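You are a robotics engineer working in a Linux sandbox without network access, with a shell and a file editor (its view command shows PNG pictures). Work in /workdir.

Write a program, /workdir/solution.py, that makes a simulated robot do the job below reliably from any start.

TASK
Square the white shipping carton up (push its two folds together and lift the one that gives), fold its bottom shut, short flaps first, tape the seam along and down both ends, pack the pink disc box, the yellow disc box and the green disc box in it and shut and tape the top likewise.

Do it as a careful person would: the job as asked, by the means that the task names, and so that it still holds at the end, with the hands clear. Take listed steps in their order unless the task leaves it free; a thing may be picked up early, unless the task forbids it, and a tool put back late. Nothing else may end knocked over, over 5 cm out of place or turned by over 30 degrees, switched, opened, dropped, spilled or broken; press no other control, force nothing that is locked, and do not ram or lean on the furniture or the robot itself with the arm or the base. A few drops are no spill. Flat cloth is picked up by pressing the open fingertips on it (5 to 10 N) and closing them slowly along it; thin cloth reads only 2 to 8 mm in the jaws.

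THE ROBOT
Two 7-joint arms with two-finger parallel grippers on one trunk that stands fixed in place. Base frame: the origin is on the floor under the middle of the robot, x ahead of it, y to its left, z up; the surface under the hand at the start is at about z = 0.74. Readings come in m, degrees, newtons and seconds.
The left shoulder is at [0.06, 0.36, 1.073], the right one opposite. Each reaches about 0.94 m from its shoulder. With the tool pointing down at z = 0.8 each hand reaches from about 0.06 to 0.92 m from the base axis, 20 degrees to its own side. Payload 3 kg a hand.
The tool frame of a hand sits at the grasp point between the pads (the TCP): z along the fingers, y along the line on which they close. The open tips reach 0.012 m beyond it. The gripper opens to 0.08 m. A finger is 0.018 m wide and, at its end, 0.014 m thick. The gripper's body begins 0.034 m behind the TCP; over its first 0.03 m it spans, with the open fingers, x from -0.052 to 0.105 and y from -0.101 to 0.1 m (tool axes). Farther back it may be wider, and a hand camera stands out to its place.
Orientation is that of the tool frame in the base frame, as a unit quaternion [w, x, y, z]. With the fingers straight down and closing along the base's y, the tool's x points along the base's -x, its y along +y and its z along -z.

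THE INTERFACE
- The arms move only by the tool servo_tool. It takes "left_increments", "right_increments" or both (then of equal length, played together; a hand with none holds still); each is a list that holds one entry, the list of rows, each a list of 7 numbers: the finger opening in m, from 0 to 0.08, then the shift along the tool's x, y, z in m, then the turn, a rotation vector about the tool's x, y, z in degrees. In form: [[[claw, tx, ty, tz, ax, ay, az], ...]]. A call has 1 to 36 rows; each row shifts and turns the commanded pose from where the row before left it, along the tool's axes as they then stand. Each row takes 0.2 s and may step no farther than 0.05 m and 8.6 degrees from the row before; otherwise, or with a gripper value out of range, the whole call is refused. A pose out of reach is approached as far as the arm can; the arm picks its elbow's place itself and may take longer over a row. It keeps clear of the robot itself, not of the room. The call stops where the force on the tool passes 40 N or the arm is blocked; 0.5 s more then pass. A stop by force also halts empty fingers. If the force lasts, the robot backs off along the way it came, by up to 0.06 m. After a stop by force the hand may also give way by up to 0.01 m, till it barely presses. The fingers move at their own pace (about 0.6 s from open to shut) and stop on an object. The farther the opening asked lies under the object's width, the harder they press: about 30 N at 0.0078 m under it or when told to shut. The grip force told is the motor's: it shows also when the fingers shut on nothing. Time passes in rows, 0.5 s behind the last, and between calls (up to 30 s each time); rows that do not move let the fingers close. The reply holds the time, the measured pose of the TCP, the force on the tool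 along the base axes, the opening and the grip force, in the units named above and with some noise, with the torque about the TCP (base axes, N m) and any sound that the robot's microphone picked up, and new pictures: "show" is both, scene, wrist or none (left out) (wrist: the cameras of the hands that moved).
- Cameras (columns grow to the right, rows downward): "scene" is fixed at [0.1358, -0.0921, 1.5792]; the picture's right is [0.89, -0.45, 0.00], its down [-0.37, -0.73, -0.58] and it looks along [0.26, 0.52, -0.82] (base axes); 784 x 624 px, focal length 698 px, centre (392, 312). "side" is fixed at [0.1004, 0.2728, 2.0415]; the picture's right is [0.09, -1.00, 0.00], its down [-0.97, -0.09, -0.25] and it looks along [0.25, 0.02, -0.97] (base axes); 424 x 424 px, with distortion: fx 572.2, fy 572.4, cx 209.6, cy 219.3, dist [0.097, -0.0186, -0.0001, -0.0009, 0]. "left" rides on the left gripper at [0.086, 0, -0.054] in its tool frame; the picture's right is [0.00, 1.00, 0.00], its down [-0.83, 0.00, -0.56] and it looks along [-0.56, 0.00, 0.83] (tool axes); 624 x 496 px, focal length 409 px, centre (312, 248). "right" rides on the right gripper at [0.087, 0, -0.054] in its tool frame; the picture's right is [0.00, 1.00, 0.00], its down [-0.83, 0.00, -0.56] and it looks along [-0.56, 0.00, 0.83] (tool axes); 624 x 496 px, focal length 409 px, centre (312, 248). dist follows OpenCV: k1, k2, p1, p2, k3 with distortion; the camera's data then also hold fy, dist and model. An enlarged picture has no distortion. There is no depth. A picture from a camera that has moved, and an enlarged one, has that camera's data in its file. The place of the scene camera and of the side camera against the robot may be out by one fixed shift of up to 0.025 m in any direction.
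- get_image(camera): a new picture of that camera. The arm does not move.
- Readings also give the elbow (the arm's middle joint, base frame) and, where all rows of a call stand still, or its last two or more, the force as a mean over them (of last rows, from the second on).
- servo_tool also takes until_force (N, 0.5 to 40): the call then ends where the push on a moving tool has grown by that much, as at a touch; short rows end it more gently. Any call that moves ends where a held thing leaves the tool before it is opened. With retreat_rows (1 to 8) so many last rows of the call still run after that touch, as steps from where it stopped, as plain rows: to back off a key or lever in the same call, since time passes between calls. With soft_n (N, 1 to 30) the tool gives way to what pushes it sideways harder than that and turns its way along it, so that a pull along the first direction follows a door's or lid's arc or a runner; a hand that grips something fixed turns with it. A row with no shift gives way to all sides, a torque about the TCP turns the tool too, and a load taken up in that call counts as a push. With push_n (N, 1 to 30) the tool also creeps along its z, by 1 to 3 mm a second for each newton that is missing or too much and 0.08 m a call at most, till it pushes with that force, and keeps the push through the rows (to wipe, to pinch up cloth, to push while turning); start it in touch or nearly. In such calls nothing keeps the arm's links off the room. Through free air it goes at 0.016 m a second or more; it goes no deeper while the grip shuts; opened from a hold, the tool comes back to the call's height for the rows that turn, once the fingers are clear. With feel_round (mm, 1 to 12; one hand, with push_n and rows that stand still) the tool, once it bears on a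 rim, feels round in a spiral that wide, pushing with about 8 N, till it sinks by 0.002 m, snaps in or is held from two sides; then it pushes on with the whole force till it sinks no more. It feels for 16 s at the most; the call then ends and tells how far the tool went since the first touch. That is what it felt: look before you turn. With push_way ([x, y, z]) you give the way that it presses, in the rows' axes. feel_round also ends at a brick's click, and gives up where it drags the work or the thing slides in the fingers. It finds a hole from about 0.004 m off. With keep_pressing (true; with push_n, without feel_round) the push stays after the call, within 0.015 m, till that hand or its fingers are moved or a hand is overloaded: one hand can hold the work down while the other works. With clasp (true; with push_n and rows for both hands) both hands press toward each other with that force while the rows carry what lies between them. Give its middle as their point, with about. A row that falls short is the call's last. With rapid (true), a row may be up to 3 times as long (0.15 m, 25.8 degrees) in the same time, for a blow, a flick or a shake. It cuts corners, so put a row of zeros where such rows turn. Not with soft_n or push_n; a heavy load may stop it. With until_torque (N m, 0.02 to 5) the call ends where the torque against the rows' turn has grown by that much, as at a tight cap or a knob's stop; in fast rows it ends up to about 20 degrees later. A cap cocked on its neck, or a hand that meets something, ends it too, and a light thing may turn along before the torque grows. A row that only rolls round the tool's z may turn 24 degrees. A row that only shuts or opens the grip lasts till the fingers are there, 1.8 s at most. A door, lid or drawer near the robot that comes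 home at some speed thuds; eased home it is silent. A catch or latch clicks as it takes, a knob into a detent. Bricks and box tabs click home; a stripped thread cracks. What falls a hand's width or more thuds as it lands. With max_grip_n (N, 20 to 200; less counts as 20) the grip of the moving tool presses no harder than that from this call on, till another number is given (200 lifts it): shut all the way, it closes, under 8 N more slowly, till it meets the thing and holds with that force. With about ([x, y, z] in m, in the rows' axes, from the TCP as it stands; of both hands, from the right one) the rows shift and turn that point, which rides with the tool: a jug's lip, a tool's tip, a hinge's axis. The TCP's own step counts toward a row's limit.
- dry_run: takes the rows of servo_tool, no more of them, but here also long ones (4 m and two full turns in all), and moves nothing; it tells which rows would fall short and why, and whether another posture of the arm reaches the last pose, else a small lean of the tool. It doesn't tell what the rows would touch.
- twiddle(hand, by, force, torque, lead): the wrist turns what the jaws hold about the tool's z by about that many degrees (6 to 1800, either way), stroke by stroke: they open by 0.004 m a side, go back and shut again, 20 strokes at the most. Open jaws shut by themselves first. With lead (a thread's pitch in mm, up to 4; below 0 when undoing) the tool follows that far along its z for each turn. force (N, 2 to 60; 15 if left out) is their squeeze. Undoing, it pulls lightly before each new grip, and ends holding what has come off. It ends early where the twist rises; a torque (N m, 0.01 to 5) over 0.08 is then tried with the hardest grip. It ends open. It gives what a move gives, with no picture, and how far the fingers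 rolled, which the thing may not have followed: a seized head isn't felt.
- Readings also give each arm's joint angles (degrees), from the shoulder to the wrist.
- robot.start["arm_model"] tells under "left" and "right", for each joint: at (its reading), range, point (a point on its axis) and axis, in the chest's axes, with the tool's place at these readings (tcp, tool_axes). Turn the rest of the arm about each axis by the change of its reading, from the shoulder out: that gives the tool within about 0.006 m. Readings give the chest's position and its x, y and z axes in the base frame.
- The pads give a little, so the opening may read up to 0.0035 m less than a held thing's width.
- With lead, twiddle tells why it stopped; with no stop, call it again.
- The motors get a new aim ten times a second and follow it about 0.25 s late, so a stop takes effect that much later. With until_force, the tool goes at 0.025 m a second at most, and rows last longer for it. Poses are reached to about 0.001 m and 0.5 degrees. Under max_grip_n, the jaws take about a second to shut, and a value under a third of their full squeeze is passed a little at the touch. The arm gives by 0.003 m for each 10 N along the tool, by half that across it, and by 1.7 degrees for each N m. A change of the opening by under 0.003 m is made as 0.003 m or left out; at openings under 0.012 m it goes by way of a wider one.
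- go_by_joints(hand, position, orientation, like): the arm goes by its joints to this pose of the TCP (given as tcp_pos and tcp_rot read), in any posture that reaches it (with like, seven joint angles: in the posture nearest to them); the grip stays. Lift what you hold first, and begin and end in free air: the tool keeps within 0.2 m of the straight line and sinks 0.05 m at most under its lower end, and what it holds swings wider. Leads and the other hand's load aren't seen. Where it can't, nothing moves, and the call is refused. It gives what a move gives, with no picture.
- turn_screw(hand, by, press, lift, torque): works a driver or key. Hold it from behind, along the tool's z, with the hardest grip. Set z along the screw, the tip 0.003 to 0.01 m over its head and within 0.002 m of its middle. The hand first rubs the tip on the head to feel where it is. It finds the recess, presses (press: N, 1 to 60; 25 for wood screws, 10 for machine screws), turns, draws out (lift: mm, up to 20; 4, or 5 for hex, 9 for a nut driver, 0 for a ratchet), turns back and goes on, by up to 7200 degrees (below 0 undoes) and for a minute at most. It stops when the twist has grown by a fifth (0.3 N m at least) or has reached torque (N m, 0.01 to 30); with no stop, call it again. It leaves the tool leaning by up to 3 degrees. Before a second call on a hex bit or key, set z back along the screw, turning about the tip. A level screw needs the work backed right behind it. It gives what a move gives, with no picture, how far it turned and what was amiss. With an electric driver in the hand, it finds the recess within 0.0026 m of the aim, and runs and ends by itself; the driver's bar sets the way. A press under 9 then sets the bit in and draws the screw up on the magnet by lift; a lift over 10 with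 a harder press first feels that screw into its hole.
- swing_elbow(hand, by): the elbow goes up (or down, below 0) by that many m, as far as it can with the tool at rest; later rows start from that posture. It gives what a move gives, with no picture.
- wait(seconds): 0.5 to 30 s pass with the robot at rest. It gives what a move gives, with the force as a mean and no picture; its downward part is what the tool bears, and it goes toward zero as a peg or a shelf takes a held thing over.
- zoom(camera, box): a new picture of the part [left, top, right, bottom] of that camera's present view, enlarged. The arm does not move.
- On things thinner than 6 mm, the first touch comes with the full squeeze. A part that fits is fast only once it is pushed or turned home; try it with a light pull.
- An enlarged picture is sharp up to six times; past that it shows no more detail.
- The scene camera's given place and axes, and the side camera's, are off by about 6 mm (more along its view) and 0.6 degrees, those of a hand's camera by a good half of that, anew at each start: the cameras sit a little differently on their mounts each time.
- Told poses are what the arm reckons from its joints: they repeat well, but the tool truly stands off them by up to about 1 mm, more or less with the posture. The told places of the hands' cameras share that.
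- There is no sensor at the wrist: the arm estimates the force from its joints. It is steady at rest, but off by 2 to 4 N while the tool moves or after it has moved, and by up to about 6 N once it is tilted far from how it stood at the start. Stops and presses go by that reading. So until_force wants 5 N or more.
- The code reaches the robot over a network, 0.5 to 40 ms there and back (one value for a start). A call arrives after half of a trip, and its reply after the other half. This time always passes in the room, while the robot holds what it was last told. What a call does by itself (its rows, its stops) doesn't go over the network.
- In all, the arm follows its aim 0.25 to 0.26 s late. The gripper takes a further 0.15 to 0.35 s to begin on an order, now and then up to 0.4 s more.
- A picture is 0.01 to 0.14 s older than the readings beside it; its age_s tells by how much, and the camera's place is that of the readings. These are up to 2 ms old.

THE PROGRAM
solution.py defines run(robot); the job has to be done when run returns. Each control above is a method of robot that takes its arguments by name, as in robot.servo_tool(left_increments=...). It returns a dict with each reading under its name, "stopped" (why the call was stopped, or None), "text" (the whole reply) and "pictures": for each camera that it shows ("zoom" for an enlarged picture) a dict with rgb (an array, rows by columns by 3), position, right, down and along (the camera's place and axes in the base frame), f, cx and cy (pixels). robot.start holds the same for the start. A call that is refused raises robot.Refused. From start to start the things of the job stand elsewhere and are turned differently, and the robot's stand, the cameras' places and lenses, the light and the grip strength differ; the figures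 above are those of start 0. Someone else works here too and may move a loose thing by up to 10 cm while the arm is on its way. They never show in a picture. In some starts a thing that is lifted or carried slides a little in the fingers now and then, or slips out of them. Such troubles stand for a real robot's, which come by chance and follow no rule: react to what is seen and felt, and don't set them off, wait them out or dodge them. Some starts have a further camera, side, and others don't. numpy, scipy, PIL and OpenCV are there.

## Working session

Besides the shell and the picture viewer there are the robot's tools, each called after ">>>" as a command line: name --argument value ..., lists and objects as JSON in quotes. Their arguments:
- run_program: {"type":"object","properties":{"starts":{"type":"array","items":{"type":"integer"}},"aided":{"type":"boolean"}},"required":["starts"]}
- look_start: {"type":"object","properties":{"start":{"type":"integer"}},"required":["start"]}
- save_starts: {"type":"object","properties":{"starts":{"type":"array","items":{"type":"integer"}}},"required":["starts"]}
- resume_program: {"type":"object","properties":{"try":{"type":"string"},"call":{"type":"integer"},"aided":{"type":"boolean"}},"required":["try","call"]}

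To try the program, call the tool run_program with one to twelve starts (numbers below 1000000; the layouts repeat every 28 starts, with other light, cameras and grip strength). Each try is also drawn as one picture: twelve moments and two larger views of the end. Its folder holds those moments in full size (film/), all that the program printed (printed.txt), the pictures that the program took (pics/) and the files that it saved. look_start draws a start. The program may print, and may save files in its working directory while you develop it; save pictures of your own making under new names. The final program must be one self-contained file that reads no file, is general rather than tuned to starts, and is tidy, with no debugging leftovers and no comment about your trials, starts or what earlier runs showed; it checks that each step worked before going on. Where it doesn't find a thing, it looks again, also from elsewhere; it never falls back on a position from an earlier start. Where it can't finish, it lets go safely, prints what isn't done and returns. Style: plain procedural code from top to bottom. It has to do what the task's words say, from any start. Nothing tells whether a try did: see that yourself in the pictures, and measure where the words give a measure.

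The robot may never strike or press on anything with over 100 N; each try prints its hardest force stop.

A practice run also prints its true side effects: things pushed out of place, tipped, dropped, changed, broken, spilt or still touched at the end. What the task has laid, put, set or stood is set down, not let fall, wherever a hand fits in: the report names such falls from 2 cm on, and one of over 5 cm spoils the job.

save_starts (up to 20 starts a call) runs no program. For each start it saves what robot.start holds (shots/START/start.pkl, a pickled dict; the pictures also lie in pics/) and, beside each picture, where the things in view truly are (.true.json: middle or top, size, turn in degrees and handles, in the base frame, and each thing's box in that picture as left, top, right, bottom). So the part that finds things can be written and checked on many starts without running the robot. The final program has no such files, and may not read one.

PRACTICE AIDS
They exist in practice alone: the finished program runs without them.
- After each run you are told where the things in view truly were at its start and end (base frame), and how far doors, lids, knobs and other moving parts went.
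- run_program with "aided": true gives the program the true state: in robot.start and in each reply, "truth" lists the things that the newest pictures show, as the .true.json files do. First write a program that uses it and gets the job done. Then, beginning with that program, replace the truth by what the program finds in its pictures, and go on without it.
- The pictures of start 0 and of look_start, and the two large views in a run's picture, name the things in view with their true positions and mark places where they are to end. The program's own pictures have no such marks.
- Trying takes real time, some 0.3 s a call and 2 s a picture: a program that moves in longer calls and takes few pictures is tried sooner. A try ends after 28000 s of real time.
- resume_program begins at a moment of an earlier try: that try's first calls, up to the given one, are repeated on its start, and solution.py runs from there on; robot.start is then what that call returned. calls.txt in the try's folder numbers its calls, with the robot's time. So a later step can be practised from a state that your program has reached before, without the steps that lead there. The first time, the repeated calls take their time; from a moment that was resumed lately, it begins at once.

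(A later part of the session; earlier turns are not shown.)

```bash
cd /workdir && cat src/job.py
```

```text
# ---------------------------------------------------------------- taking hold and letting go

def grip(hand, least, most, what):
    if not least < set_jaws(hand, 0.0) < most:
        raise Snag('the %s does not sit in the hand' % what)


def withdraw(hand, opening, by=0.05):
    set_jaws(hand, opening)
    S['held'].pop(hand, None)
    work(**{hand: shifted(hand, -by * S[hand][1][:, 2])}, step=0.01)


def put_back(hand):
    """Sets what the hand holds down where it was taken."""
    home = S['held'][hand]
    if np.linalg.norm((S[hand][0] - home[0])[:2]) > 0.01:
        reach(hand, [home])
    if not servo(**{hand: raised(home, 0.03)}, step=0.012):
        servo(**{hand: raised(home, -0.004)}, step=0.003, until_force=6)
    pause(1)
    note('down', hand)
    if 'gun place' in S and jaws(hand) > 0.015:
        S['at']['tape gun'] = S.pop('gun place')
    withdraw(hand, float(np.clip(jaws(hand) + 0.02, 0.05, 0.08)))


def let_go():
    """Sets down what the hands hold, and takes them up. A hand that holds the carton down is the last to leave."""
    pause(1)
    for hand in HANDS:
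        sync(hand)
        if jaws(hand) < 0.015:
            S['held'].pop(hand, None)
    for hand in list(S['held']):
        servo(**{hand: above(hand, S[hand])}, step=0.01)
    for hand in HANDS:
        if hand not in S['held'] and S[hand][2] == 0:
            if jaws(hand) > 0.0012:
                servo(**{hand: shifted(hand, -0.04 * Z)}, step=0.004, until_force=6)
            servo(**{hand: S[hand][:2] + (min(jaws(hand) + 0.015, 0.08),)}, hold=3)
        servo(**{hand: shifted(hand, 0.015 * (Z - S[hand][1][:, 2]))}, step=0.005)
    for hand in HANDS:
        servo(**{hand: above(hand, S[hand])}, step=0.015)
    for hand in list(S['held']):
        put_back(hand)


# ---------------------------------------------------------------- making room

def carried_along(pose, start, end):
    """Where a hand's pose goes if it rides on a thing that goes from start to end."""
    turn = rot(Z, end[2] - start[2])
    return placed(0 * Z, end) + turn @ (pose[0] - placed(0 * Z, start)), turn @ pose[1], pose[2]


def lower_onto(name, hand, grasp, peek):
    """Makes the grasp true by where the hand sees the thing from so far off, and feels its way down to it."""
    move(**{hand: moved(grasp, peek)}, step=0.025)
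    seen = seen_again(name, hand)
    if seen is None:
        raise Snag('the %s is not where it was' % name)
    grasp, S['at'][name] = carried_along(grasp, S['at'][name], seen), seen
    for aside in (0, 0.0025, -0.0025, 0.005, -0.005):
        tried = moved(grasp, aside * grasp[1][:, 1])
        hover = raised(tried, min(peek[2] - 0.025, 0.045))
        move(**{hand: hover}, step=0.015)
        servo(**{hand: tried}, step=0.005, until_force=7)
        if S[hand][0][2] < tried[0][2] + 0.007:
            return
        print('     !! felt', I(measured(hand)[0] * 1e3))
        work(**{hand: hover}, step=0.008)
    raise Snag('the fingers do not get round the %s' % name)


def drag(hand, path):
    """Open fingertips press on a thing and take it along the path."""
    move(**{hand: raised(path[0], 0.012)}, step=0.02)
    free = force(hand)[2]
    for depth in np.arange(0.003, 0.014, 0.002):
        work(**{hand: raised(path[0], -depth)}, step=0.005, hold=2)
        if force(hand)[2] - free > 8:
            break
    work(**{hand: [raised(pose, -depth) for pose in path]}, step=0.007, turn=3, hold=2)
    work(**{hand: shifted(hand, 0.03 * Z)}, step=0.01)


def shift_box(name, kept_clear):
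    """Slides a box to a place where it is in nobody's way and easy to grasp."""
    def go(_):
        options = [(goal, [hold, carried_along(hold, box, goal)]) for box, hold in itertools.islice(sliding_holds(name), 5)
                   for goal in itertools.islice(free_places(name, box, hold, kept_clear), 0, 12, 6)]
        return options[reach(hand, *(path for _, path in options))]

    hand = S['lead']
    goal, (hold, there) = approach(name, go, hand)
    print('   shift', name, I(S['at'][name] * (1e3, 1e3, 1)), I(goal * (1e3, 1e3, 1)), 'askew %d' % wrap(azimuth(hold[1][:, 0]) - S['at'][name][2], 180))
    if name in COLOURS:
        lower_onto(name, hand, hold, 0.05 * Z)
        grip(hand, 0.027, 0.078, name + ' box')
        there = there[:2] + (0.0,)
        work(**{hand: [raised(S[hand], 0.003), raised(there, 0.003), there]}, step=0.006, turn=4)
        withdraw(hand, hold[2])
    else:
        drag(hand, [hold, there])
    S['at'][name] = goal


def drag_flat_carton(goal, gain):
    """Open fingertips press on the carton's middle and take it along. They turn farther than it is to turn, as it lags."""
    def go(flat):
        route = drag_route(flat, goal)
        print('   route', *[I(at * (1e3, 1e3, 1)) for at in route])
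        return reach_either([(hand, [tip_at(placed(0.012 * Z, at), frame(-Z, heading(flat[2] + turn + gain * (at[2] - flat[2]))), 0.08)
                                     for at in route]) for hand in HANDS[::-1] for turn in (90, 270)])

    drag(*approach('flat carton', go, *HANDS))
    see_carton('flat carton', goal)


def lay_out():
    """Chooses where to work, clears that place of boxes and brings the flat carton there."""
    S['work'] = choose_work_place()
    print('   work', I(S['work'] * (1e3, 1e3, 1)), S['dbg'])
    goal = choose_flat_place(carton(), S['work'])
    print('   flat', I(goal * (1e3, 1e3, 1)), S['dbg'])
    needed = np.vstack([work_sweep(S['work']), flat_sweep(goal)])
    for colour in COLOURS:
        if room(needed, [colour]) < 0.014:
            find_again(colour, True)
            shift_box(colour, needed)
            find_again(colour, True)
    gain = 1.1
    for _ in range(6):
        if same_place(carton(), goal, 0.012, 5):
            return
        asked = wrap(goal[2] - carton()[2])
        drag_flat_carton(goal, gain)
        if abs(asked) > 8:
            gain = np.clip(gain / max(1 - wrap(goal[2] - carton()[2]) / asked, 0.1), 1, 2)
    raise Snag('the flat carton does not come to its place')


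# ---------------------------------------------------------------- squaring the carton up and turning it over

def square_up():
    """Pushes the folds together and lifts them, well past square, as the card springs back. Leaves it on a short wall."""
    def go(flat):
        wide = [raised(pose, 0.012) for pose in fold_poses(flat, 2, 0, -0.024, 0)]
        reach_both([[first] + path[::5] for first, path in zip(wide, fold_paths(flat, OPENING))])
        return flat, wide

    flat, wide = approach('flat carton', go, *HANDS)
    opening, aside = fold_paths(flat, OPENING), heading(flat[2] + 90)
    move(*wide, step=0.02)
    work(*(raised(path[0], 0.004) for path in opening), step=0.004)
    work(opening[0][0], opening[1][0], step=0.001)
    work(*opening, hold=2)
    pause(30)
    pause(15)
    work(*fold_paths(flat, EASING))
    work(shifted('left', 0.03 * (Z + aside)), shifted('right', 0.03 * Z - 0.02 * aside), step=0.006)


def is_squared():
    return see_carton('lying sleeve', lying_pose(carton()))


def stand_up(shut):
    """Pinches a long flap of the lying carton, and stands the carton at the work place with that end on top."""
    hand, (before, pinch, *swing, off) = approach(S['form'], lambda lying: reach_either(standing_paths(lying, S['work'], shut)), *HANDS)
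    print('   stand', hand, round(90 - np.degrees(np.arccos(-pinch[1][2, 2]))))
    move(**{hand: before})
    work(**{hand: pinch}, step=0.01)
    grip(hand, 0.0012, 0.006, 'flap')
    work(**{hand: swing}, step=0.008, turn=4, hold=2)
    set_jaws(hand, 0.04)
    work(**{hand: off}, step=0.01)


def stands(shut):
    return see_carton(standing_form(shut), opened(S['work'], 0 if shut else 5))


def standing_form(shut):
    return 'standing carton' if shut else 'standing sleeve'


def tip_over():
    """Takes the carton between both hands and lays it on its far end, with its mouth toward the robot."""
    pose, place = carton(), lying_place(S['work'])
    coming = [[moved(beside, 0.1 * Z + 0.05 * heading(pose[2])), beside] for beside in clasp_poses(pose, pose, 0, 0, -0.025)]
    reach_both([first + path[::3] for first, path in zip(coming, tipping_paths(pose, place, 0))])
    work(*coming, step=0.01, until_force=10)
    work(*clasp_poses(pose, pose, 0, 0, -0.008), step=0.008, hold=3)
    free = force('left') - force('right')
    for press in np.arange(0.002, 0.013, 0.0015):
        work(*clasp_poses(pose, pose, 0, 0, press), step=0.004, hold=3)
        if (force('left') - force('right') - free) @ heading(pose[2] + 90) > 22:
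            break
    else:
        raise Snag('the carton is not between the hands')
    work(*tipping_paths(pose, place, press), step=0.006, turn=3, hold=2)
    work(*clasp_poses(pose, place, 90, 0, -0.025), step=0.006)


def lies():
    return see_carton('lying carton', opened(lying_place(S['work'])))


# ---------------------------------------------------------------- folding the flaps

SHORT_FLAPS, LONG_FLAPS = [4, 5], [6, 7]


def fold_short_flaps(packed):
    """Folds both at once, so that the carton stays where it is, and holds them past level till the creases have set."""
    def go(pose):
        far, near = (short_flap_path(pose, packed, end, 100 if packed else 105) for end in (1, -1))
        options = [led(far, near), led(near, far)]
        return options[reach_both(*([path[::5] for path in paths] for paths in options))]

    left, right = approach(S['form'], go, *HANDS)
    move(left[0], right[0], step=0.02)
    work(left, right)
    note('shorts', 'left', 'right')
    pause(20)
    work(left[:8:-1], right[:8:-1])


def short_flaps_folded(packed):
    see_carton(S['form'], np.r_[carton()[:4], 62, 62, carton()[LONG_FLAPS]], *SHORT_FLAPS)
    return carton()[SHORT_FLAPS].min() > 35


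def fold_long_flaps(packed):
    """The lead hand keeps the short flaps down till the first long flap lies on them, and then folds the second."""
    def go(pose):
        keeping, second, first = long_flap_paths(pose, packed)
        reach_both(led(keeping[:1] + keeping + [second[0], second[-1]], first[:1] + first[-1:] * 5))
        return keeping, second, first, heading(pose[2] + 90)

    keeping, second, first, aside = approach(S['form'], go, *HANDS)
    move(*led(raised(keeping[0], 0.056), first[0]), step=0.02)
    work(*led(keeping[0], None), step=0.006, hold=2)
    work(*led(None, first), step=0.004)
    note('A', 'left', 'right')
    work(*led(keeping[1:] + second[:1], None), step=0.02)
    work(*led(second, None), step=0.004)
    work(*led(raised(second[-1], -0.0035), raised(first[-1], -0.0035)), hold=2)
    note('longs', 'left', 'right')
    pause(20)
    work(*led(second[:-7:-1], first[:-7:-1]), step=0.01)
    work(shifted('left', 0.02 * (Z + aside)), shifted('right', 0.02 * (Z - aside)), step=0.01)


def long_flaps_folded(packed):
    see_carton(S['form'], opened(carton(), 0, 80, 50), *LONG_FLAPS)
    return carton()[LONG_FLAPS].min() > 30


def spread_long_flaps():
    """Bends both long flaps outward, so that the hand can go down to the rim between them."""
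    def go(pose):
        paths = spreading_paths(pose)
        reach_both([path[::5] for path in paths])
        return paths

    paths = approach(S['form'], go, *HANDS)
    move(*(raised(path[0], 0.03) for path in paths), step=0.02)
    work(*paths, step=0.006, hold=10)
    work(*([path[4], path[3], raised(path[3], 0.06)] for path in paths), step=0.01)


def long_flaps_spread():
    see_carton(S['form'], opened(carton(), 0, 0, -58), *LONG_FLAPS)
    return carton()[LONG_FLAPS].max() < -40


# ---------------------------------------------------------------- taping

def roll(top, ahead, *keys):
    """Takes the roller through these places (way, height, lean). Gives what was heard."""
    before = len(S['heard'])
    work(right=[rolling(top, ahead, *key) for key in keys], step=0.004, turn=3, hold=3)
    S['log'] += ' %s:%s%s' % (I(np.array(keys[-1][:2]) * 1e3).replace('-', ''), I([force('right') @ ahead] if abs(keys[-1][0]) > 0.1 else [force('right')[2]]), ('g%d' % (jaws('right') * 1e4 % 100) if jaws('right') > 0.022 else '') + ''.join(w[0].upper() for w in S['heard'][before:]))
    if not 0.018 < jaws('right') < 0.03:
        raise Snag('the tape gun does not sit in the hand')
    return S['heard'][before:]


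def tape_is_cut():
    return [sound for sound in S['heard'] if sound in ('rip', 'snap')][-1:] == ['snap']


def press_on(top, ahead, key, inward, free):
    """Takes the roller to a place, and inward from there till tape is heard to come off or it presses hard. Gives that place."""
    key, inward = np.array(key), np.array(inward)
    for _ in range(16):
        if 'rip' in roll(top, ahead, key) or (force('right') - free[0]) @ (inward[0] * ahead - inward[1] * Z) > 8 \
                or jaws('right') > free[1] + 0.001:
            return key
        key[:2] += 0.0015 * inward
    raise Snag('the roller does not meet the carton')


def tape_wall(top, ahead, way, heights, lean):
    roll(top, ahead, (way, heights[0], lean))
    free, inward = (force('right'), jaws('right')), -np.sign(way)
    for height in heights:
        way = press_on(top, ahead, (way, height, lean), (inward, 0), free)[0]
    return way


def run_tape(top, ahead, holding):
    """Up the far end, along the seam and down the near end, where tipping the gun back cuts the tape."""
    S['log'] = '   '
    move(right=[rolling(top, ahead, -0.13, 0.03, 5), rolling(top, ahead, -0.126, DOWN, 5)], step=0.01)
    way = tape_wall(top, ahead, -0.119, WALL_HEIGHTS[::-1], 5)
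    roll(top, ahead, (way - 0.004, 0.005, 5), (way, 0.016, 5), (-0.094, 0.016, 3))
    free = force('right'), jaws('right')
    height = press_on(top, ahead, (-0.094, 0.0135, 3), (0, -1), free)[1] - 0.001
    for way in (-0.078, -0.055, -0.03, 0, 0.03, 0.06, 0.094):
        roll(top, ahead, (way, height, np.interp(way, (-0.094, 0, 0.094), (3, -18, 34))))
        height += np.clip(0.0002 * (force('right')[2] - free[0][2] - 8), -0.001, 0.002)
        if way == 0:
            work(left=holding[1:5], step=0.02)
            work(left=holding[5], step=0.004, hold=2)
    roll(top, ahead, (0.103, height + 0.002, 42), (0.114, 0.01, 56), (0.121, 0.002, 70))
    way = tape_wall(top, ahead, 0.119, WALL_HEIGHTS, 76)
    for lean in range(44, 11, -4):
        if tape_is_cut() or 'snap' in roll(top, ahead, (way + 0.001, DOWN, lean)):
            break
    print(S.pop('log'))
    work(right=[rolling(top, ahead, 0.135, DOWN + 0.008, lean), rolling(top, ahead, 0.145, 0.06, lean)], step=0.012)


def take_gun(grasp):
    """Takes the gun by the handle with a finger against the roll, which keeps it from turning in the hand."""
    lower_onto('tape gun', 'right', grasp, 0.11 * Z + 0.05 * heading(S['at']['tape gun'][2]))
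    work(right=shifted('right', 0.011 * heading(S['at']['tape gun'][2])), step=0.002, hold=1)
    grip('right', 0.019, 0.025, 'tape gun')
    S['held']['right'] = carried_along(S['right'], S['at']['tape gun'], S.setdefault('gun place', S['at']['tape gun']))
    work(right=raised(S['right'], 0.02), step=0.005)
    gun_check()
    work(right=raised(S['right'], 0.25), step=0.012)


def tape_seam(packed):
    def go(pose):
        top, ahead, left = site(pose, rim_height(packed) + 0.0015)
        grasp, holding = gun_grasp(S['at']['tape gun']), holding_path(pose, packed)
        beside = [rolling(top - 0.03 * left, ahead, 0, 0.07, -5), rolling(top - 0.17 * left, ahead, -0.11, 0.06, 5)]
        reach_both((holding[:1] * 5 + holding + holding[-1:] * 7,
                    [grasp, raised(grasp, 0.27), beside[1]] + taping_path(pose, packed) + beside + [raised(grasp, 0.27)]))
        return top, ahead, grasp, holding, beside

    find_again('tape gun')
    top, ahead, grasp, holding, beside = approach(S['form'], go, 'left')
    move(left=raised(holding[0], 0.06))
    work(left=holding[0], step=0.005, hold=2)
    take_gun(grasp)
    move(right=beside[1], step=0.02, turn=4)
    run_tape(top, ahead, holding)
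    work(left=raised(holding[-1], 0.06), step=0.01)
    work(right=beside + [raised(S['held']['right'], 0.27)], step=0.02, turn=4)
    put_back('right')


def return_gun():
    """Takes the gun back to its place if it has slipped from the hand."""
    def go(gun):
        grasp = gun_grasp(gun)
        make_way('right', [grasp])
        lifted = above('right', grasp)
        reach('right', [grasp, lifted, carried_along(lifted, gun, S['gun place'])])
        return grasp

    if 'gun place' in S and not same_place(find_again('tape gun'), S['gun place'], 0.02, 12):
        take_gun(approach('tape gun', go, 'right'))
        put_back('right')
    S.pop('gun place', None)


def shows_tape(views, points):
    tones = [lookup(view['tone'], project(view, points)) for view in views]
    print('     tape', [round(float(np.mean(tone[:, :2].sum(1) > 0.5)), 2) for tone in tones])
    return any(np.mean(tone[:, :2].sum(1) > 0.5) > 0.85 for tone in tones)


def is_taped(packed):
    """There is tape along the seam, as low as the flaps lie when they are flat, and down each end that a hand can look at."""
    see_carton(S['form'], opened(carton(), 0, 90, 90))
    views, top = S['views'], rim_height(packed) + 0.001
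    pose = refine(views, SHAPES[S['form']], opened(carton(), 0, 90, 90), (6, 4, 3))
    if not shows_tape(views, placed(lattice(np.linspace(-0.095, 0.095, 20), (-0.008, 0.008), [top]), pose)):
        return False
    S['at'][S['form']] = pose
    for end in (-1, 1):
        points = placed(lattice([end * (LENGTH + 0.001)], (-0.008, 0, 0.008), top - np.linspace(0.008, 0.028, 5)), pose)
        if end > 0 or not shows_tape(views, points):
            closer = look_at(points.mean(0), -end * heading(pose[2]), 62, 0.36)
            if closer and not shows_tape(closer, points):
                return False
    return True


# ---------------------------------------------------------------- packing

def right_box(name):
    """Stands a fallen box up again."""
    def go(_):
        options = righting_paths(name)
        return options[reach(hand, *(path for _, path in options))]

    hand = S['lead']
    goal, (grasp, *swing) = approach(name, go, hand)
    print('   shift: right', name, I(S['at'][name] * (1e3, 1e3, 1)), I(goal * (1e3, 1e3, 1)))
    lower_onto(name, hand, grasp, 0.07 * Z - 0.03 * np.cross(grasp[1][:, 1], -Z))
    grip(hand, 0.072, 0.078, name + ' box')
    S['held'][hand] = S[hand]
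    work(**{hand: swing[:-1]}, step=0.012, turn=5)
    S['held'][hand], S['at'][name] = swing[-1], goal
    put_back(hand)


def pack(colour):
    """Takes a box by its faces, a little off its middle, and stands it in the carton."""
    def go(box):
        grasps = [grasp for _, grasp in easy_grasps(colour, box)]
        whole_ways = [[grasp, above(hand, grasp), above(hand, put), put] for grasp in grasps]
        return grasps[reach(hand, *whole_ways, *([grasp] for grasp in grasps)) % len(grasps)]

    hand = S['lead']
    for _ in range(6):
        name = find_box(colour)
        if name == colour and easy_grasps(name, S['at'][name]):
            break
        if name != colour and righting_paths(name):
            right_box(name)
        else:
            shift_box(name, placed(slab(0.15, 0.15, 0.04), carton()))
    else:
        raise Snag('the %s box cannot be taken' % colour)
    put = slot_pose(carton(), S['slots'][0])
    lower_onto(colour, hand, approach(colour, go, hand), 0.05 * Z)
    grip(hand, 0.028, 0.035, colour + ' box')
    S['held'][hand] = S[hand]
    work(**{hand: above(hand, S[hand])}, step=0.015)
    reach(hand, [put])
    move(**{hand: raised(put, 0.17)}, step=0.02)
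    if seen_again(S['form'], HANDS[hand == 'left']) is None:
        put = slot_pose(find_again(S['form']), S['slots'][0])
        move(**{hand: raised(put, 0.17)}, step=0.02, turn=6)
    servo(**{hand: put}, step=0.006, until_force=8)
    S['slots'] = S['slots'][1:] + S['slots'][:1]
    note('in', hand)
    if S[hand][0][2] > put[0][2] + 0.025:
        raise Snag('the %s box does not go in' % colour)
    withdraw(hand, 0.037, 0.11)


def shows_inside(views, colour):
    points = placed(slab(LENGTH - 0.02, WIDTH - 0.015, 0.08), carton())
    print('     inside', [round(float(np.mean(likeness(lookup(view['tone'], project(view, points)), colour) > 0.4)), 2) for view in views])
    return any(np.mean(likeness(lookup(view['tone'], project(view, points)), colour) > 0.4) > 0.03 for view in views)


def is_packed(colour):
    see_carton(S['form'], carton())
    if not (shows_inside(S['views'], colour) or shows_inside(look_at(placed(0.05 * Z, carton()), heading(carton()[2]), 80), colour)):
        return False
    S['at'] = {name: pose for name, pose in S['at'].items() if colour not in name}
    return True


# ---------------------------------------------------------------- the job

STEPS = [('look the table over', survey, None), ('bring the flat carton within reach', lay_out, None),
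         ('square the carton up', square_up, is_squared), ('stand it bottom up', stand_up, stands, False),
         ('fold the short bottom flaps', fold_short_flaps, short_flaps_folded, False),
         ('fold the long bottom flaps', fold_long_flaps, long_flaps_folded, False),
         ('tape the bottom', tape_seam, is_taped, False), ('put the tape gun back', return_gun, None),
         ('lay the carton down', tip_over, lies), ('stand it upright', stand_up, stands, True),
         ('spread the long top flaps', spread_long_flaps, long_flaps_spread),
         *[('pack the %s box' % colour, pack, is_packed, colour) for colour in COLOURS],
         ('fold the short top flaps', fold_short_flaps, short_flaps_folded, True),
         ('fold the long top flaps', fold_long_flaps, long_flaps_folded, True),
         ('tape the top', tape_seam, is_taped, True), ('put the tape gun back', return_gun, None)]


def carry_out(words, action, check, *arguments):
    """Does a step, and again if it has not worked. Tells whether it is done."""
    for _ in range(4):
        try:
            try:
                action(*arguments)
            except Snag as snag:
                print('SNAG Trouble while trying to %s: %s.' % (words, snag))
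                trouble()
                let_go()
                if check is None:
                    continue
            if check is None or check(*arguments):
                return True
            print('SNAG not done', words)
        except Snag as snag:
            print('SNAG Cannot go on: %s.' % snag)
            return False
    return False
```

```bash
cd /workdir && cat src/room.py src/paths.py
```

```text
# ---------------------------------------------------------------- room on the table

def lattice(*ranges):
    return np.stack(np.meshgrid(*ranges, indexing='ij'), -1).reshape(-1, len(ranges))


def outline(half_x, half_y, *heights):
    points = lattice(*(np.linspace(-half, half, 2 + int(half / 0.008)) for half in (half_x, half_y)), heights)
    return points[(np.abs(points[:, 0]) == half_x) | (np.abs(points[:, 1]) == half_y)]


def slab(half_x, half_y, height):
    return lattice(*(np.linspace(-half, half, 2 + int(half / 0.012)) for half in (half_x, half_y)), [height])


HAND_BODY = np.vstack([outline(0.021, 0.102, -0.034, -0.09), lattice([-0.052], [-0.022, 0.022], [-0.045, -0.08]),
                       lattice([0.075, 0.111], [-0.019, 0.019], [-0.05, -0.085]),
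                       [0.055 * heading(a) - back * Z for a in range(0, 360, 45) for back in (0.15, 0.22, 0.29)]])
GUN_BODY = (np.array([HUB[:2] + 0.0545 * heading(a)[:2] for a in range(0, 360, 20)] + [(0.153, -0.05), (0.14, -0.063), (-0.153, -0.018)]))
GUN_BODY = (np.array([(x, y, z) for x, y in GUN_BODY for z in (0, 0.058)]) - GRIP[0]) @ GRIP[1]
# Blocks that hold each thing: middle and half sizes in its own axes, and how far it leans back.
BULK = {name: [(half[2] * Z, half, 0)] for name, half in BOXES.items()}
BULK['tape gun'] = [((0.0375, 0.0095, 0), (0.051, 0.051, 0.058), 0), ((-0.087, -0.018, 0), (0.067, 0.012, 0.046), 0),
                    ((0.115, -0.035, 0), (0.04, 0.028, 0.058), 0)]
BULK['leaflet'] = [((0.0445, 0, -0.0227), (0.05, 0.21, 0.297), 27)]
BULK['wall'] = [((0, 1.012, 0), (2, 1, 2), 0)]
BULK['flat carton'] = [((0, 0, 0), (0.12, 0.17, 0.012), 0)]
BULK['standing carton'] = [((0, 0, 0), (LENGTH, WIDTH, 0.17), 0), ((0, 0, 0.125), (LENGTH, WIDTH + 0.062, 0.018), 0)]


def hand_points(*poses, holding=np.zeros((0, 3))):
    points = []
    for place, axes, opening in poses:
        fingers = [(x, y * (opening / 2 + thick), z) for x in (-0.009, 0.009) for y in (-1, 1)
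                   for thick, z in ((0, 0.012), (0.014, 0.012), (0.02, -0.012), (0.025, -0.034))]
        points.append(place + np.vstack([fingers, HAND_BODY, holding]) @ axes.T)
    return np.vstack(points)


def room(points, names):
    """How near the points (the last axis but one) come to these things; below 0 if they reach into one."""
    least = np.full(points.shape[:-2], 1.0)
    for name in names:
        pose = S['at'][name]
        for middle, half, lean in BULK[name]:
            beyond = np.abs((points - placed(np.array(middle), pose)) @ (rot(Z, pose[2]) @ rot(Y, lean))) - half
            least = np.minimum(least, (np.linalg.norm(np.maximum(beyond, 0), axis=-1) + np.minimum(beyond.max(-1), 0)).min(-1))
    return least


def spread_over(points, poses):
    """Points that belong to the pose (0, 0, 0), at each of these poses."""
    turns = Rotation.from_rotvec(poses[:, 2:3] * Z, degrees=True).as_matrix()
    return points @ turns.transpose(0, 2, 1) + (poses * (1, 1, 0))[:, None]


def room_at(points, poses, names):
    return np.concatenate([room(spread_over(points, poses[k:k + 100]), names) for k in range(0, len(poses), 100)])


def crowding(points, poses, moving=np.inf):
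    """Grows where the points, put at the poses, come near the things on the table. A box costs no more than moving it."""
    points = points[np.unique(np.round(points / 0.008), axis=0, return_index=True)[1]]
    cost, S['gaps'] = 0, []
    for name, height in [(colour, 0.11) for colour in COLOURS] + [('tape gun', 0.11), ('leaflet', 0.3)]:
        gap = room_at(points[points[:, 2] < TABLE + height], poses, [name])
        S['gaps'].append(gap)
        cost = cost + np.minimum(5 * shortfall(gap, 0.025) + 0.5 * shortfall(gap, 0.06), moving if name in COLOURS else np.inf)
    return cost


def overhang(points, poses):
    return 8 * shortfall(((spread_over(points, poses) - S['corner']) @ S['inward']).min(1), 0.025)


def least_strain(options):
    least = 20
    for option in options:
        least = min(least, strain(*option)) if least > 0.3 else least
    return least


def cheapest(poses, costs, paths):
    """The pose at which its cost and the strain of the moves there add up to the least. Each move is a choice of (hand, path).
    A pose that strains the arms tells against those near it."""
    feared, totals = np.zeros(len(poses)), {}
    while len(totals) < (40 if min(totals.values(), default=20) < 12 else 200):
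        k = np.argmin(costs + feared)
        if k in totals:
            break
        load = 0
        for options in paths(poses[k]):
            load += least_strain(options) if load < 20 else 0
        totals[k] = costs[k] + load
        feared = np.maximum(feared, min(load, 4) * (1 - np.linalg.norm((poses - poses[k]) / (0.06, 0.06, 20), axis=1)))
        feared[k] = max(feared[k], load)
    best = min(totals, key=totals.get)
    S['dbg'] = '%.1f+%.1f n=%d gaps %s' % (costs[best], totals[best] - costs[best], len(totals), I([g[best] * 1e3 for g in S['gaps']]))
    S['dbg'] += ' ' + ','.join('%.1f' % least_strain(p) for p in paths(poses[best]))
    if totals[best] - costs[best] >= 20:
        raise Snag('there is no place on the table where the hands can do this')
    return poses[best]


def table_poses(step, turns):
    ahead, left, turn = lattice(np.arange(0.06, 0.36, step), np.arange(-0.6, -0.28, step), turns).T
    places = S['corner'] + np.outer(ahead, S['inward']) + np.outer(left, np.cross(Z, S['inward']))
    return np.column_stack([places[:, :2], turn])


def work_sweep(pose):
    """Points of all that comes near the table while the carton that stands at a pose is worked on."""
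    points = [hand_points(*taping_path(pose, packed), holding=GUN_BODY) for packed in (False, True)]
    return np.vstack(points + [hand_points(*sum(tipping_paths(pose, lying_place(pose), -0.025), [])), hand_points(*short_flap_path(pose, True, 1, 100)[::4]),
                               hand_points(*sum(long_flap_paths(pose, True), [])), placed(slab(0.15, WIDTH + 0.01, 0.04), pose)])


def flat_sweep(flat):
    return np.vstack([hand_points(*sum(fold_paths(flat, OPENING + EASING, (12, 9, 0.02, 0.03)), [])), placed(slab(0.12, 0.17, 0.01), flat)])


def standing_moves(lying, place, shut):
    """The ways to stand a carton up that lies a little less handily than at this pose."""
    lying = np.r_[lying[:3] + (-0.01, 0.01, -4), lying[3:]]
    return [(hand, path[:-1:3] + path[-1:]) for hand, path in standing_paths(lying, place, shut)]


def choose_work_place():
    """Where the carton is to stand: on the table, with room for the hands and the gun, and within easy reach."""
    poses = table_poses(0.018, np.arange(-30, 31, 6))
    costs = 60 * ((poses[:, :2] - 0.52 * heading(13 - if_far(13))[:2]) ** 2).sum(1) + ((poses[:, 2] - 2 + if_far(20)) / 25) ** 2
    costs += crowding(work_sweep(np.zeros(3)), poses, 1.5) + overhang(outline(0.08, 0.06, 0), poses)
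    costs += np.minimum(overhang(outline(LENGTH, WIDTH, 0), poses), 3 - if_far(2))

    def paths(pose):
        near, far = pose + (-0.012, 0, -3), pose + (0.005, 0, 5)
        (keeping, second, _), holding = long_flap_paths(near, True), holding_path(far, False)
        tipping, folding = tipping_paths(near, lying_place(pose), 0), short_flap_path(far, False, 1, 105)
        moves = [('right', taping_path(near, True)), ('right', taping_path(far, True)), ('right', tipping[1][::3]), ('left', tipping[0][::3]),
                 ('left', holding_path(near, True)), ('left', holding), ('left', spreading_paths(far)[0][:1]),
                 (S['lead'], keeping + second[::9]), (S['lead'], folding[::12])]
        return [[option] for option in moves] + [standing_moves(opened(lying_place(pose)), pose, True)]
    return cheapest(poses, costs, paths)


def opened(pose, skew=0, short=0, long=0):
    return np.r_[pose[:3], skew, short, short, long, long]


def lying_pose(flat):
    """Where the carton that is squared up from this flat pose comes to lie."""
    return opened(np.r_[placed(0.048 * Y, flat)[:2], flat[2]], 16)


def choose_flat_place(flat, work):
    """Where the flat carton is to lie, so that the hands get at its folds and can take it on to the work place."""
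    poses = np.vstack([flat, table_poses(0.015, np.arange(-35, 26, 5))])
    costs = crowding(flat_sweep(np.zeros(3)), poses, 1.2) + overhang(outline(0.05, 0.15, 0), poses)
    costs += 40 * ((poses[:, :2] - work[:2]) ** 2).sum(1) + (wrap(poses[:, 2] - work[2]) / 28) ** 2 + (wrap(poses[:, 2] - flat[2]) / 90) ** 2
    costs[0] -= 1

    def paths(pose):
        folding = fold_paths(pose + (0.008, 0.008, 0), OPENING + EASING, (30, 30, 1, 1))
        return [standing_moves(lying_pose(pose), work, False)] + [[option] for option in zip(HANDS, folding)]
    return cheapest(poses, costs, paths)


def drag_route(start, goal):
    """The flat carton's poses on its way, by the place where it has the most room to turn."""
    turn, vias = wrap(goal[2] - start[2]), (start[:2] + goal[:2]) / 2 + lattice(*[np.arange(-0.15, 0.16, 0.025)] * 2)
    routes = np.array([[start, (*via, start[2] + first * turn), (*via, start[2] + second * turn), (*goal[:2], start[2] + turn)]
                       for via in vias for first, second in ((0.5, 0.5), (0, 0.5), (0.5, 1), (0, 1))])
    poses = np.concatenate([routes[:, :-1] + share * np.diff(routes, axis=1) for share in (0.25, 0.5, 0.75, 1)], 1)
    costs = crowding(placed(outline(0.12, 0.17, 0.01), np.zeros(3)), poses.reshape(-1, 3)) + overhang(outline(0.04, 0.04, 0), poses.reshape(-1, 3))
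    costs = costs.reshape(len(routes), -1)
    lengths = np.linalg.norm(np.diff(routes[..., :2], axis=1), axis=2).sum(1)
    return list(routes[np.argmin(costs.max(1) + costs.mean(1) + 8 * lengths)])


def other_things(name):
    return [other for other in S['at'] if other in BULK and other != name]


def hand_room(name, grasp):
    """How near the hand comes to other things on its way down to a box."""
    return room(hand_points(*(raised(grasp, by) for by in (0, 0.025, 0.05, 0.09, 0.13))), other_things(name))


def wanted_grasps(name, box):
    """The grasps by which a standing box is packed or a lying one is stood up, each with the box's pose as the hand faces it."""
    grasp, ways = (box_grasp, (0, 180)) if name in COLOURS else (edge_grasp, (0, 90, 180, 270))
    return [(box + (0, 0, way), grasp(box + (0, 0, way))) for way in ways]


def easy_grasps(name, box):
    return [(facing, grasp) for facing, grasp in wanted_grasps(name, box)
            if hand_room(name, grasp) > 0.012 and strain(S['lead'], [grasp]) < 12]


def sliding_holds(name):
    """The holds by which a box can be slid and that the hand has room for, the squarest first.
    Each comes after the pose that the box takes in it, as jaws that shut askew turn it."""
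    box, leans = S['at'][name], np.arange(-45, 46, 15)
    if name in COLOURS:
        holds = [((abs(askew) + abs(lean)) / 15 + (off != 0.012) / 2, box + askew * Z, box_grasp(box + way * Z, askew, off, lean))
                 for way, askew, off, lean in lattice((0, 180), (0, -15, 15, -30, 30, -44, 44), (-0.012, 0, 0.012), leans)]
        holds += [(2.5 + abs(lean) / 15, box, box_grasp(box, across, 0, lean)) for across, lean in lattice((90, 270), leans)]
    else:
        holds = [(lean / 15, box, top_press(box, askew, lean)) for askew, lean in lattice(np.arange(0, 360, 30), (0, 25, 40))]
    holds = [(cost + 3 * shortfall(gap, 0.02), at, hold) for cost, at, hold in holds for gap in [hand_room(name, hold)] if gap > 0.008]
    return ((at, hold) for _, at, hold in sorted(holds, key=lambda entry: entry[0]) if strain(S['lead'], [hold]) < 12)


def grasp_room(name, poses, others, turn=0):
    """The room for the best of the wanted grasps, if a box were at each of these poses."""
    return np.max([room_at(hand_points(grasp), poses, others) for _, grasp in wanted_grasps(name, turn * Z)], 0)


def free_places(name, box, hold, kept_clear):
    """Where a box that is held so can be slid to, out of the way of the points. Those at which it is easy to grasp come first."""
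    half, others = BOXES[name], other_things(name)
    poses = box + lattice(*[np.arange(-0.16, 0.17, 0.02)] * 2, np.arange(-75, 76, 15))
    body = placed(outline(half[0], half[1] + 0.005, 0.01, 2 * half[2]), np.zeros(3))
    hand = (hand_points(hold) - placed(0 * Z, box)) @ rot(Z, box[2]) + TABLE * Z
    costs = 6 * np.linalg.norm(poses[:, :2] - box[:2], axis=1) + np.abs(poses[:, 2] - box[2]) / 90 + overhang(body, poses)
    costs += 4 * shortfall(cKDTree(kept_clear).query(spread_over(body, poses))[0].min(1), 0.04)
    costs += 2 * shortfall(room_at(body, poses, others), 0.035) + 3 * (np.linalg.norm(to_shoulder(S['lead'], poses), axis=1) > 0.775)
    costs += 4 * shortfall(grasp_room(name, poses, others), 0.03)
    order, awkward = np.argsort(costs)[:300], []
    for k in order:
        gaps = room_at(np.vstack([body, hand]), box + np.linspace(0, 1, 8)[:, None] * (poses[k] - box), others)
        if gaps.min() > min(gaps[0], 0.008) - 0.003:
            if costs[k] < costs[order[0]] + 1.5 and easy_grasps(name, poses[k]):
                yield poses[k]
            else:
                awkward.append(poses[k])
    yield from awkward


def righting_paths(name):
    """The ways to stand a lying box up that the hand has room for, each with the pose at which the box ends."""
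    others, found = other_things(name), []
    release = hand_points(righting_path(0 * Z, 0 * Z)[-1][:2] + (0.08,))
    for box, _ in easy_grasps(name, S['at'][name]):
        places = box + lattice(*[np.arange(-0.16, 0.17, 0.04)] * 2, np.arange(-90, 91, 30))
        costs = 4 * np.linalg.norm(places[:, :2] - box[:2], axis=1) + np.abs(places[:, 2] - box[2]) / 120
        costs += overhang(outline(0.06, 0.06, 0), places) + 6 * shortfall(room_at(release, places, others), 0.03)
        costs += 2 * shortfall(grasp_room(COLOURS[0], places, others, 90), 0.04)
        for k in np.argsort(costs)[:60:6]:
            path = righting_path(box, places[k])
            if room(hand_points(*path[1:], holding=lattice((-0.04, 0.04), (-0.038, 0.038), (0, 0.05))), others) > 0.012:
                found.append((costs[k], places[k] + (0, 0, 90), path))
    return [entry[1:] for entry in sorted(found, key=lambda entry: entry[0])]


# ---------------------------------------------------------------- the hands' paths, for a carton that lies or stands at a pose

def smooth(keys, steps):
    """The rows of keys, with so many put between them that no column changes by more than its step."""
    keys, rows = np.array(keys, float), []
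    for a, b in zip(keys, keys[1:]):
        count = max(1, int(np.ceil((np.abs(b - a) / steps).max())))
        rows += [a + (b - a) * (i + 1) / count for i in range(count)]
    return [keys[0]] + rows


def site(pose, height=0.0):
    """The point so high over a pose, and the ways ahead and to the left there."""
    return placed(height * Z, pose), heading(pose[2]), heading(pose[2] + 90)


def if_far(allowance):
    """An allowance that is made only where the work is far from the left arm."""
    return allowance * (S['lead'] == 'right')


def rim_height(packed):
    return DEPTH + (0.001 if packed else FLAP)


def fold_poses(flat, opened, lean, squeeze, shift):
    """Both hands on the folds, the sleeve opened and its lower long wall leaning by so many degrees on the edge that stays down."""
    middle, _, left = site(flat)
    apex = middle + (shift - 0.03) * left
    first = apex + (0.2 * cos(lean) - squeeze / 2) * left + (0.2 * sin(lean) + 0.0047) * Z
    second = apex - (0.14 * cos(opened - lean) - squeeze / 2) * left + (0.14 * sin(opened - lean) + 0.003) * Z
    return (tip_at(first, frame(leaning(-left, max(0, opened - lean - 22)), -left), 0.04, (0.009, 0, 0.0085)),
            tip_at(second, frame(leaning(left, min(0.55 * lean, 30, 20 + (opened - lean) / 2)), -left), 0.04, (-0.009, 0, 0.005)))


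def fold_paths(flat, keys, steps=(4, 3, 0.0033, 0.01)):
    return [list(path) for path in zip(*(fold_poses(flat, *key) for key in smooth(keys, steps)))]


OPENING = [(2, 0, -0.02, 0), (2, 0, 0.017, 0), (6, 0, 0.021, 0), (12, 0, 0.019, 0), (20, 0, 0.016, 0), (45, 25, 0.01, 0),
           (90, 53, 0.004, 0.02), (128, 68, 0.003, 0.04)]
EASING = [OPENING[-1], (105, 72, 0.002, 0.1), (85, 72, 0, 0.12), (75, 70, -0.004, 0.12)]


def standing_path(lying, place, shut, pitch):
    """A hand pinches the lying carton's right long flap, and turns it up about its middle on the way to its place.
    The steeper it points down, the lower it takes the flap, to stay clear of the short flap on top.
    Hanging from that flap, a skewed sleeve sags nearly square."""
    middle, ahead, left = site(lying, LENGTH * cos(lying[3]))
    up = rot(ahead, -lying[3]) @ Z
    pinch = middle - WIDTH * left + np.interp(pitch, (25, 45), (0.062, 0.035)) * up - (DEPTH / 2 + FLAP - 0.018) * ahead
    grip = frame(ahead * cos(pitch) - up * sin(pitch), up)

    def carried(share, height):
        turn = rot(Z, wrap(place[2] - lying[2]) * share) @ rot(left, 90 * share) @ rot(ahead, lying[3] * share)
        centre = middle + (placed(0.75 * WIDTH * sin(lying[3]) * X, place) - middle) * share
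        return np.array([*centre[:2], TABLE + height]) + turn @ (pinch - middle), turn @ grip, 0.0

    def lowest(share):
        return LENGTH * cos(90 * share) + (rim_height(shut) - DEPTH / 2) * sin(90 * share)

    swing = [carried(0, lowest(0) + 0.025)] + [carried(s, lowest(s) + 0.025) for s in np.linspace(0.1, 1, 10)]
    return [(pinch - 0.05 * ahead, grip, 0.06), (pinch, grip, 0.06)] + swing + [carried(1, lowest(1)), carried(1, lowest(1) + 0.05)[:2] + (0.04,)]


def standing_paths(lying, place, shut):
    return [(hand, standing_path(lying, place, shut, pitch)) for hand in HANDS[::-1] for pitch in (25, 35, 45)]


def short_flap_path(pose, packed, end, deepest):
    """Shut fingers behind the short flap at an end. The hand is turned so that its camera misses the long flap."""
    rim, ahead, _ = site(pose, rim_height(packed) - 0.0035)
    inward, path = -end * ahead, []
    aside = SIDE[S['lead']] * np.cross(inward, Z)
    for angle in range(-20, deepest + 1, 5):
        axes = rot(np.cross(inward, Z), 15 + 15 * np.clip(angle / 90, 0, 1)) @ frame(-Z, aside * cos(24) - inward * sin(24))
        flap, behind = sin(angle) * inward + cos(angle) * Z, sin(angle) * Z - cos(angle) * inward
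        path.append(tip_at(rim - LENGTH * inward + 0.05 * flap + 0.016 * behind + 0.01 * aside, axes, 0.0, (0, 0, 0.003)))
    return path


LONG_FLAP_WAY = [(0, 0.0695), (0.0176, 0.0657), (0.0338, 0.0585), (0.0467, 0.0467), (0.051, 0.032), (0.05, 0.018), (0.048, 0.0085)]
SPREAD_FLAP_WAY = [(-0.09, 0.032), (-0.055, 0.032), (-0.035, 0.048), (-0.016, 0.062)]
SPREADING_WAY = [(0.017, 0.052), (0, 0.051), (-0.02, 0.045), (-0.035, 0.031), (-0.045, 0.01), (-0.045, -0.014)]


def long_flap_paths(pose, packed):
    """The lead hand's pose on the short flaps with its way from there, its way over its long flap, and the other hand's."""
    rim, _, left = site(pose, rim_height(packed))
    way, own = (SPREAD_FLAP_WAY if packed else [(-0.03, 0.069)]) + LONG_FLAP_WAY, SIDE[S['lead']] * left
    first, second = ([tip_at(rim + (WIDTH - inward) * out + height * Z, frame(leaning(-out, 45), out), 0.08)
                      for inward, height in way] for out in (-own, own))
    keeping = tip_at(rim + 0.038 * own - 0.006 * Z, frame(-Z, own), 0.08)
    return [keeping, raised(keeping, 0.1), raised(second[0], 0.11 - way[0][1])], second, first


def spreading_paths(pose):
    rim, _, left = site(pose, rim_height(True))
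    return [[tip_at(rim + (WIDTH - inward) * out + height * Z, frame(leaning(-out, 15 + if_far(10)), out), 0.0)
             for inward, height in SPREADING_WAY] for out in (left, -left)]


ROLLER = np.array([0.141, -0.0505, 0.029])
GRIP = np.array([-0.031, -0.0185, 0.032]), frame(leaning(X, -12), -X)
WALL_HEIGHTS = (-0.008, -0.025, -0.04)
DOWN = WALL_HEIGHTS[-1]


def gun_grasp(gun):
    return placed(GRIP[0] - 0.008 * X, gun), rot(Z, gun[2]) @ GRIP[1], 0.046


def rolling(top, ahead, way, height, lean):
    """The hand pose that puts the roller's axle so far toward the seam's near end and so high over it, the gun leaning that way."""
    right = np.cross(ahead, Z)
    axes = rot(right, lean) @ np.column_stack([-Z, ahead, right])
    return top - way * ahead + height * Z + axes @ (GRIP[0] - ROLLER), axes @ GRIP[1], 0.0


def taping_path(pose, packed):
    """The right hand's way in outline, in step with holding_path."""
    top, ahead, _ = site(pose, rim_height(packed) + 0.0015)
    keys = [(-0.13, DOWN, 5), (-0.1, 0.01, 5)] + [(0, 0.01, -18)] * 6
    return [rolling(top, ahead, *key) for key in keys + [(0.1, 0.01, 36), (0.12, -0.01, 76), (0.115, DOWN, 76), (0.115, DOWN, 30)]]


def holding_path(pose, packed):
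    """The left hand presses astride the seam at its near end, and later, out of the gun's way, beside the tape."""
    top, ahead, left = site(pose, rim_height(packed) - 0.0025)
    near = tip_at(top - 0.075 * ahead + if_far(20) * 0.00015 * Z, frame(leaning(ahead, if_far(20)), -ahead), 0.045)
    side = tip_at(top + 0.03 * ahead + 0.052 * left, frame(leaning(-left, 40), left), 0.05, (0.009, 0, 0.012))
    return [near, raised(near, 0.06), (near[0] + 0.08 * Z + 0.17 * left + 0.02 * ahead, near[1], 0.05),
            (side[0] + 0.08 * Z + 0.08 * left,) + side[1:], raised(side, 0.02), side]


def clasp_poses(pose, place, tilt, lift, press):
    """Both hands with the edge of a pad on a long wall, as only the pads grip card; their other fingers are over the shut end.
    The carton is tilted toward its far end by so many degrees, and as far on its way to the place."""
    at = np.array(pose[:3]) + np.r_[np.subtract(place[:2], pose[:2]), wrap(place[2] - pose[2])] * tilt / 90
    middle, ahead, left = site(at, (DEPTH / 2 + FLAP) * cos(tilt) + (LENGTH + 0.0015) * sin(tilt) + lift)
    point, wrist = (rot(left, tilt) @ v for v in (0.022 * Z - 0.015 * ahead, sin(50) * Z - cos(50) * ahead))
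    poses = []
    for inward in (-left, left):
        R = frame(inward * cos(33) - wrist * sin(33), np.cross(wrist, left))
        poses.append(tip_at(middle + point + (press - WIDTH - 0.0015) * inward, R, 0.08, (0, -0.04 * np.sign(R[:, 1] @ wrist), 0.012)))
    return poses


def lying_place(work):
    return np.r_[placed(if_far(0.025 * Y - 0.015 * X), work)[:2], work[2] + if_far(18)]


def tipping_paths(pose, place, press):
    keys = [(tilt, 0.006) for tilt in range(0, 91, 10)] + [(90, -0.001)]
    return [list(path) for path in zip(*(clasp_poses(pose, place, *key, press) for key in keys))]


SLOTS = [(0.036, 0.027), (0.036, -0.027), (-0.036, 0.027), (-0.036, -0.027)]
BOX_GRIP = 2 * BOX[2] - 0.005


def slot_pose(pose, slot):
    """The left hand holds a box, a little off its middle, on the carton's floor, with its camera inside the flaps."""
    return placed(np.array([*slot, 0.0062 + BOX_GRIP]), pose), frame(-Z, -np.sign(slot[0]) * heading(pose[2])), 0.0


def box_grasp(box, askew=0, off=0.012, lean=0):
    way = heading(box[2] + askew)
    return placed(np.array([off, 0, BOX_GRIP]), box), frame(leaning(way, lean), way), 0.08 if askew else 0.056


def top_press(box, askew, lean):
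    """Open fingertips on top of a lying box."""
    way = heading(box[2] + askew)
    return tip_at(placed(2 * LYING_BOX[2] * Z, box), frame(leaning(way, lean), way), 0.036, TIP - 0.009 * (lean > 0) * X)


def edge_grasp(box):
    """The hand leans back over an edge of a lying box, and takes it across its whole width."""
    return placed(np.array([-0.023, 0, 0.021]), box), frame(leaning(heading(box[2]), 45), heading(box[2])), 0.08


def righting_path(box, place):
    """That edge is turned to the top on the way to the place."""
    grasp, middle = edge_grasp(box), placed(LYING_BOX[2] * Z, box)

    def carried(share, height):
        turn = rot(Z, share * (place[2] - box[2])) @ rot(heading(box[2] + 90), 90 * share)
        return placed(height * Z, box + share * (place - box)) + turn @ (grasp[0] - middle), turn @ grasp[1], 0.0

    return [grasp] + [carried(share, 0.13) for share in np.linspace(0, 1, 6)] + [carried(1, BOX[2])]
```

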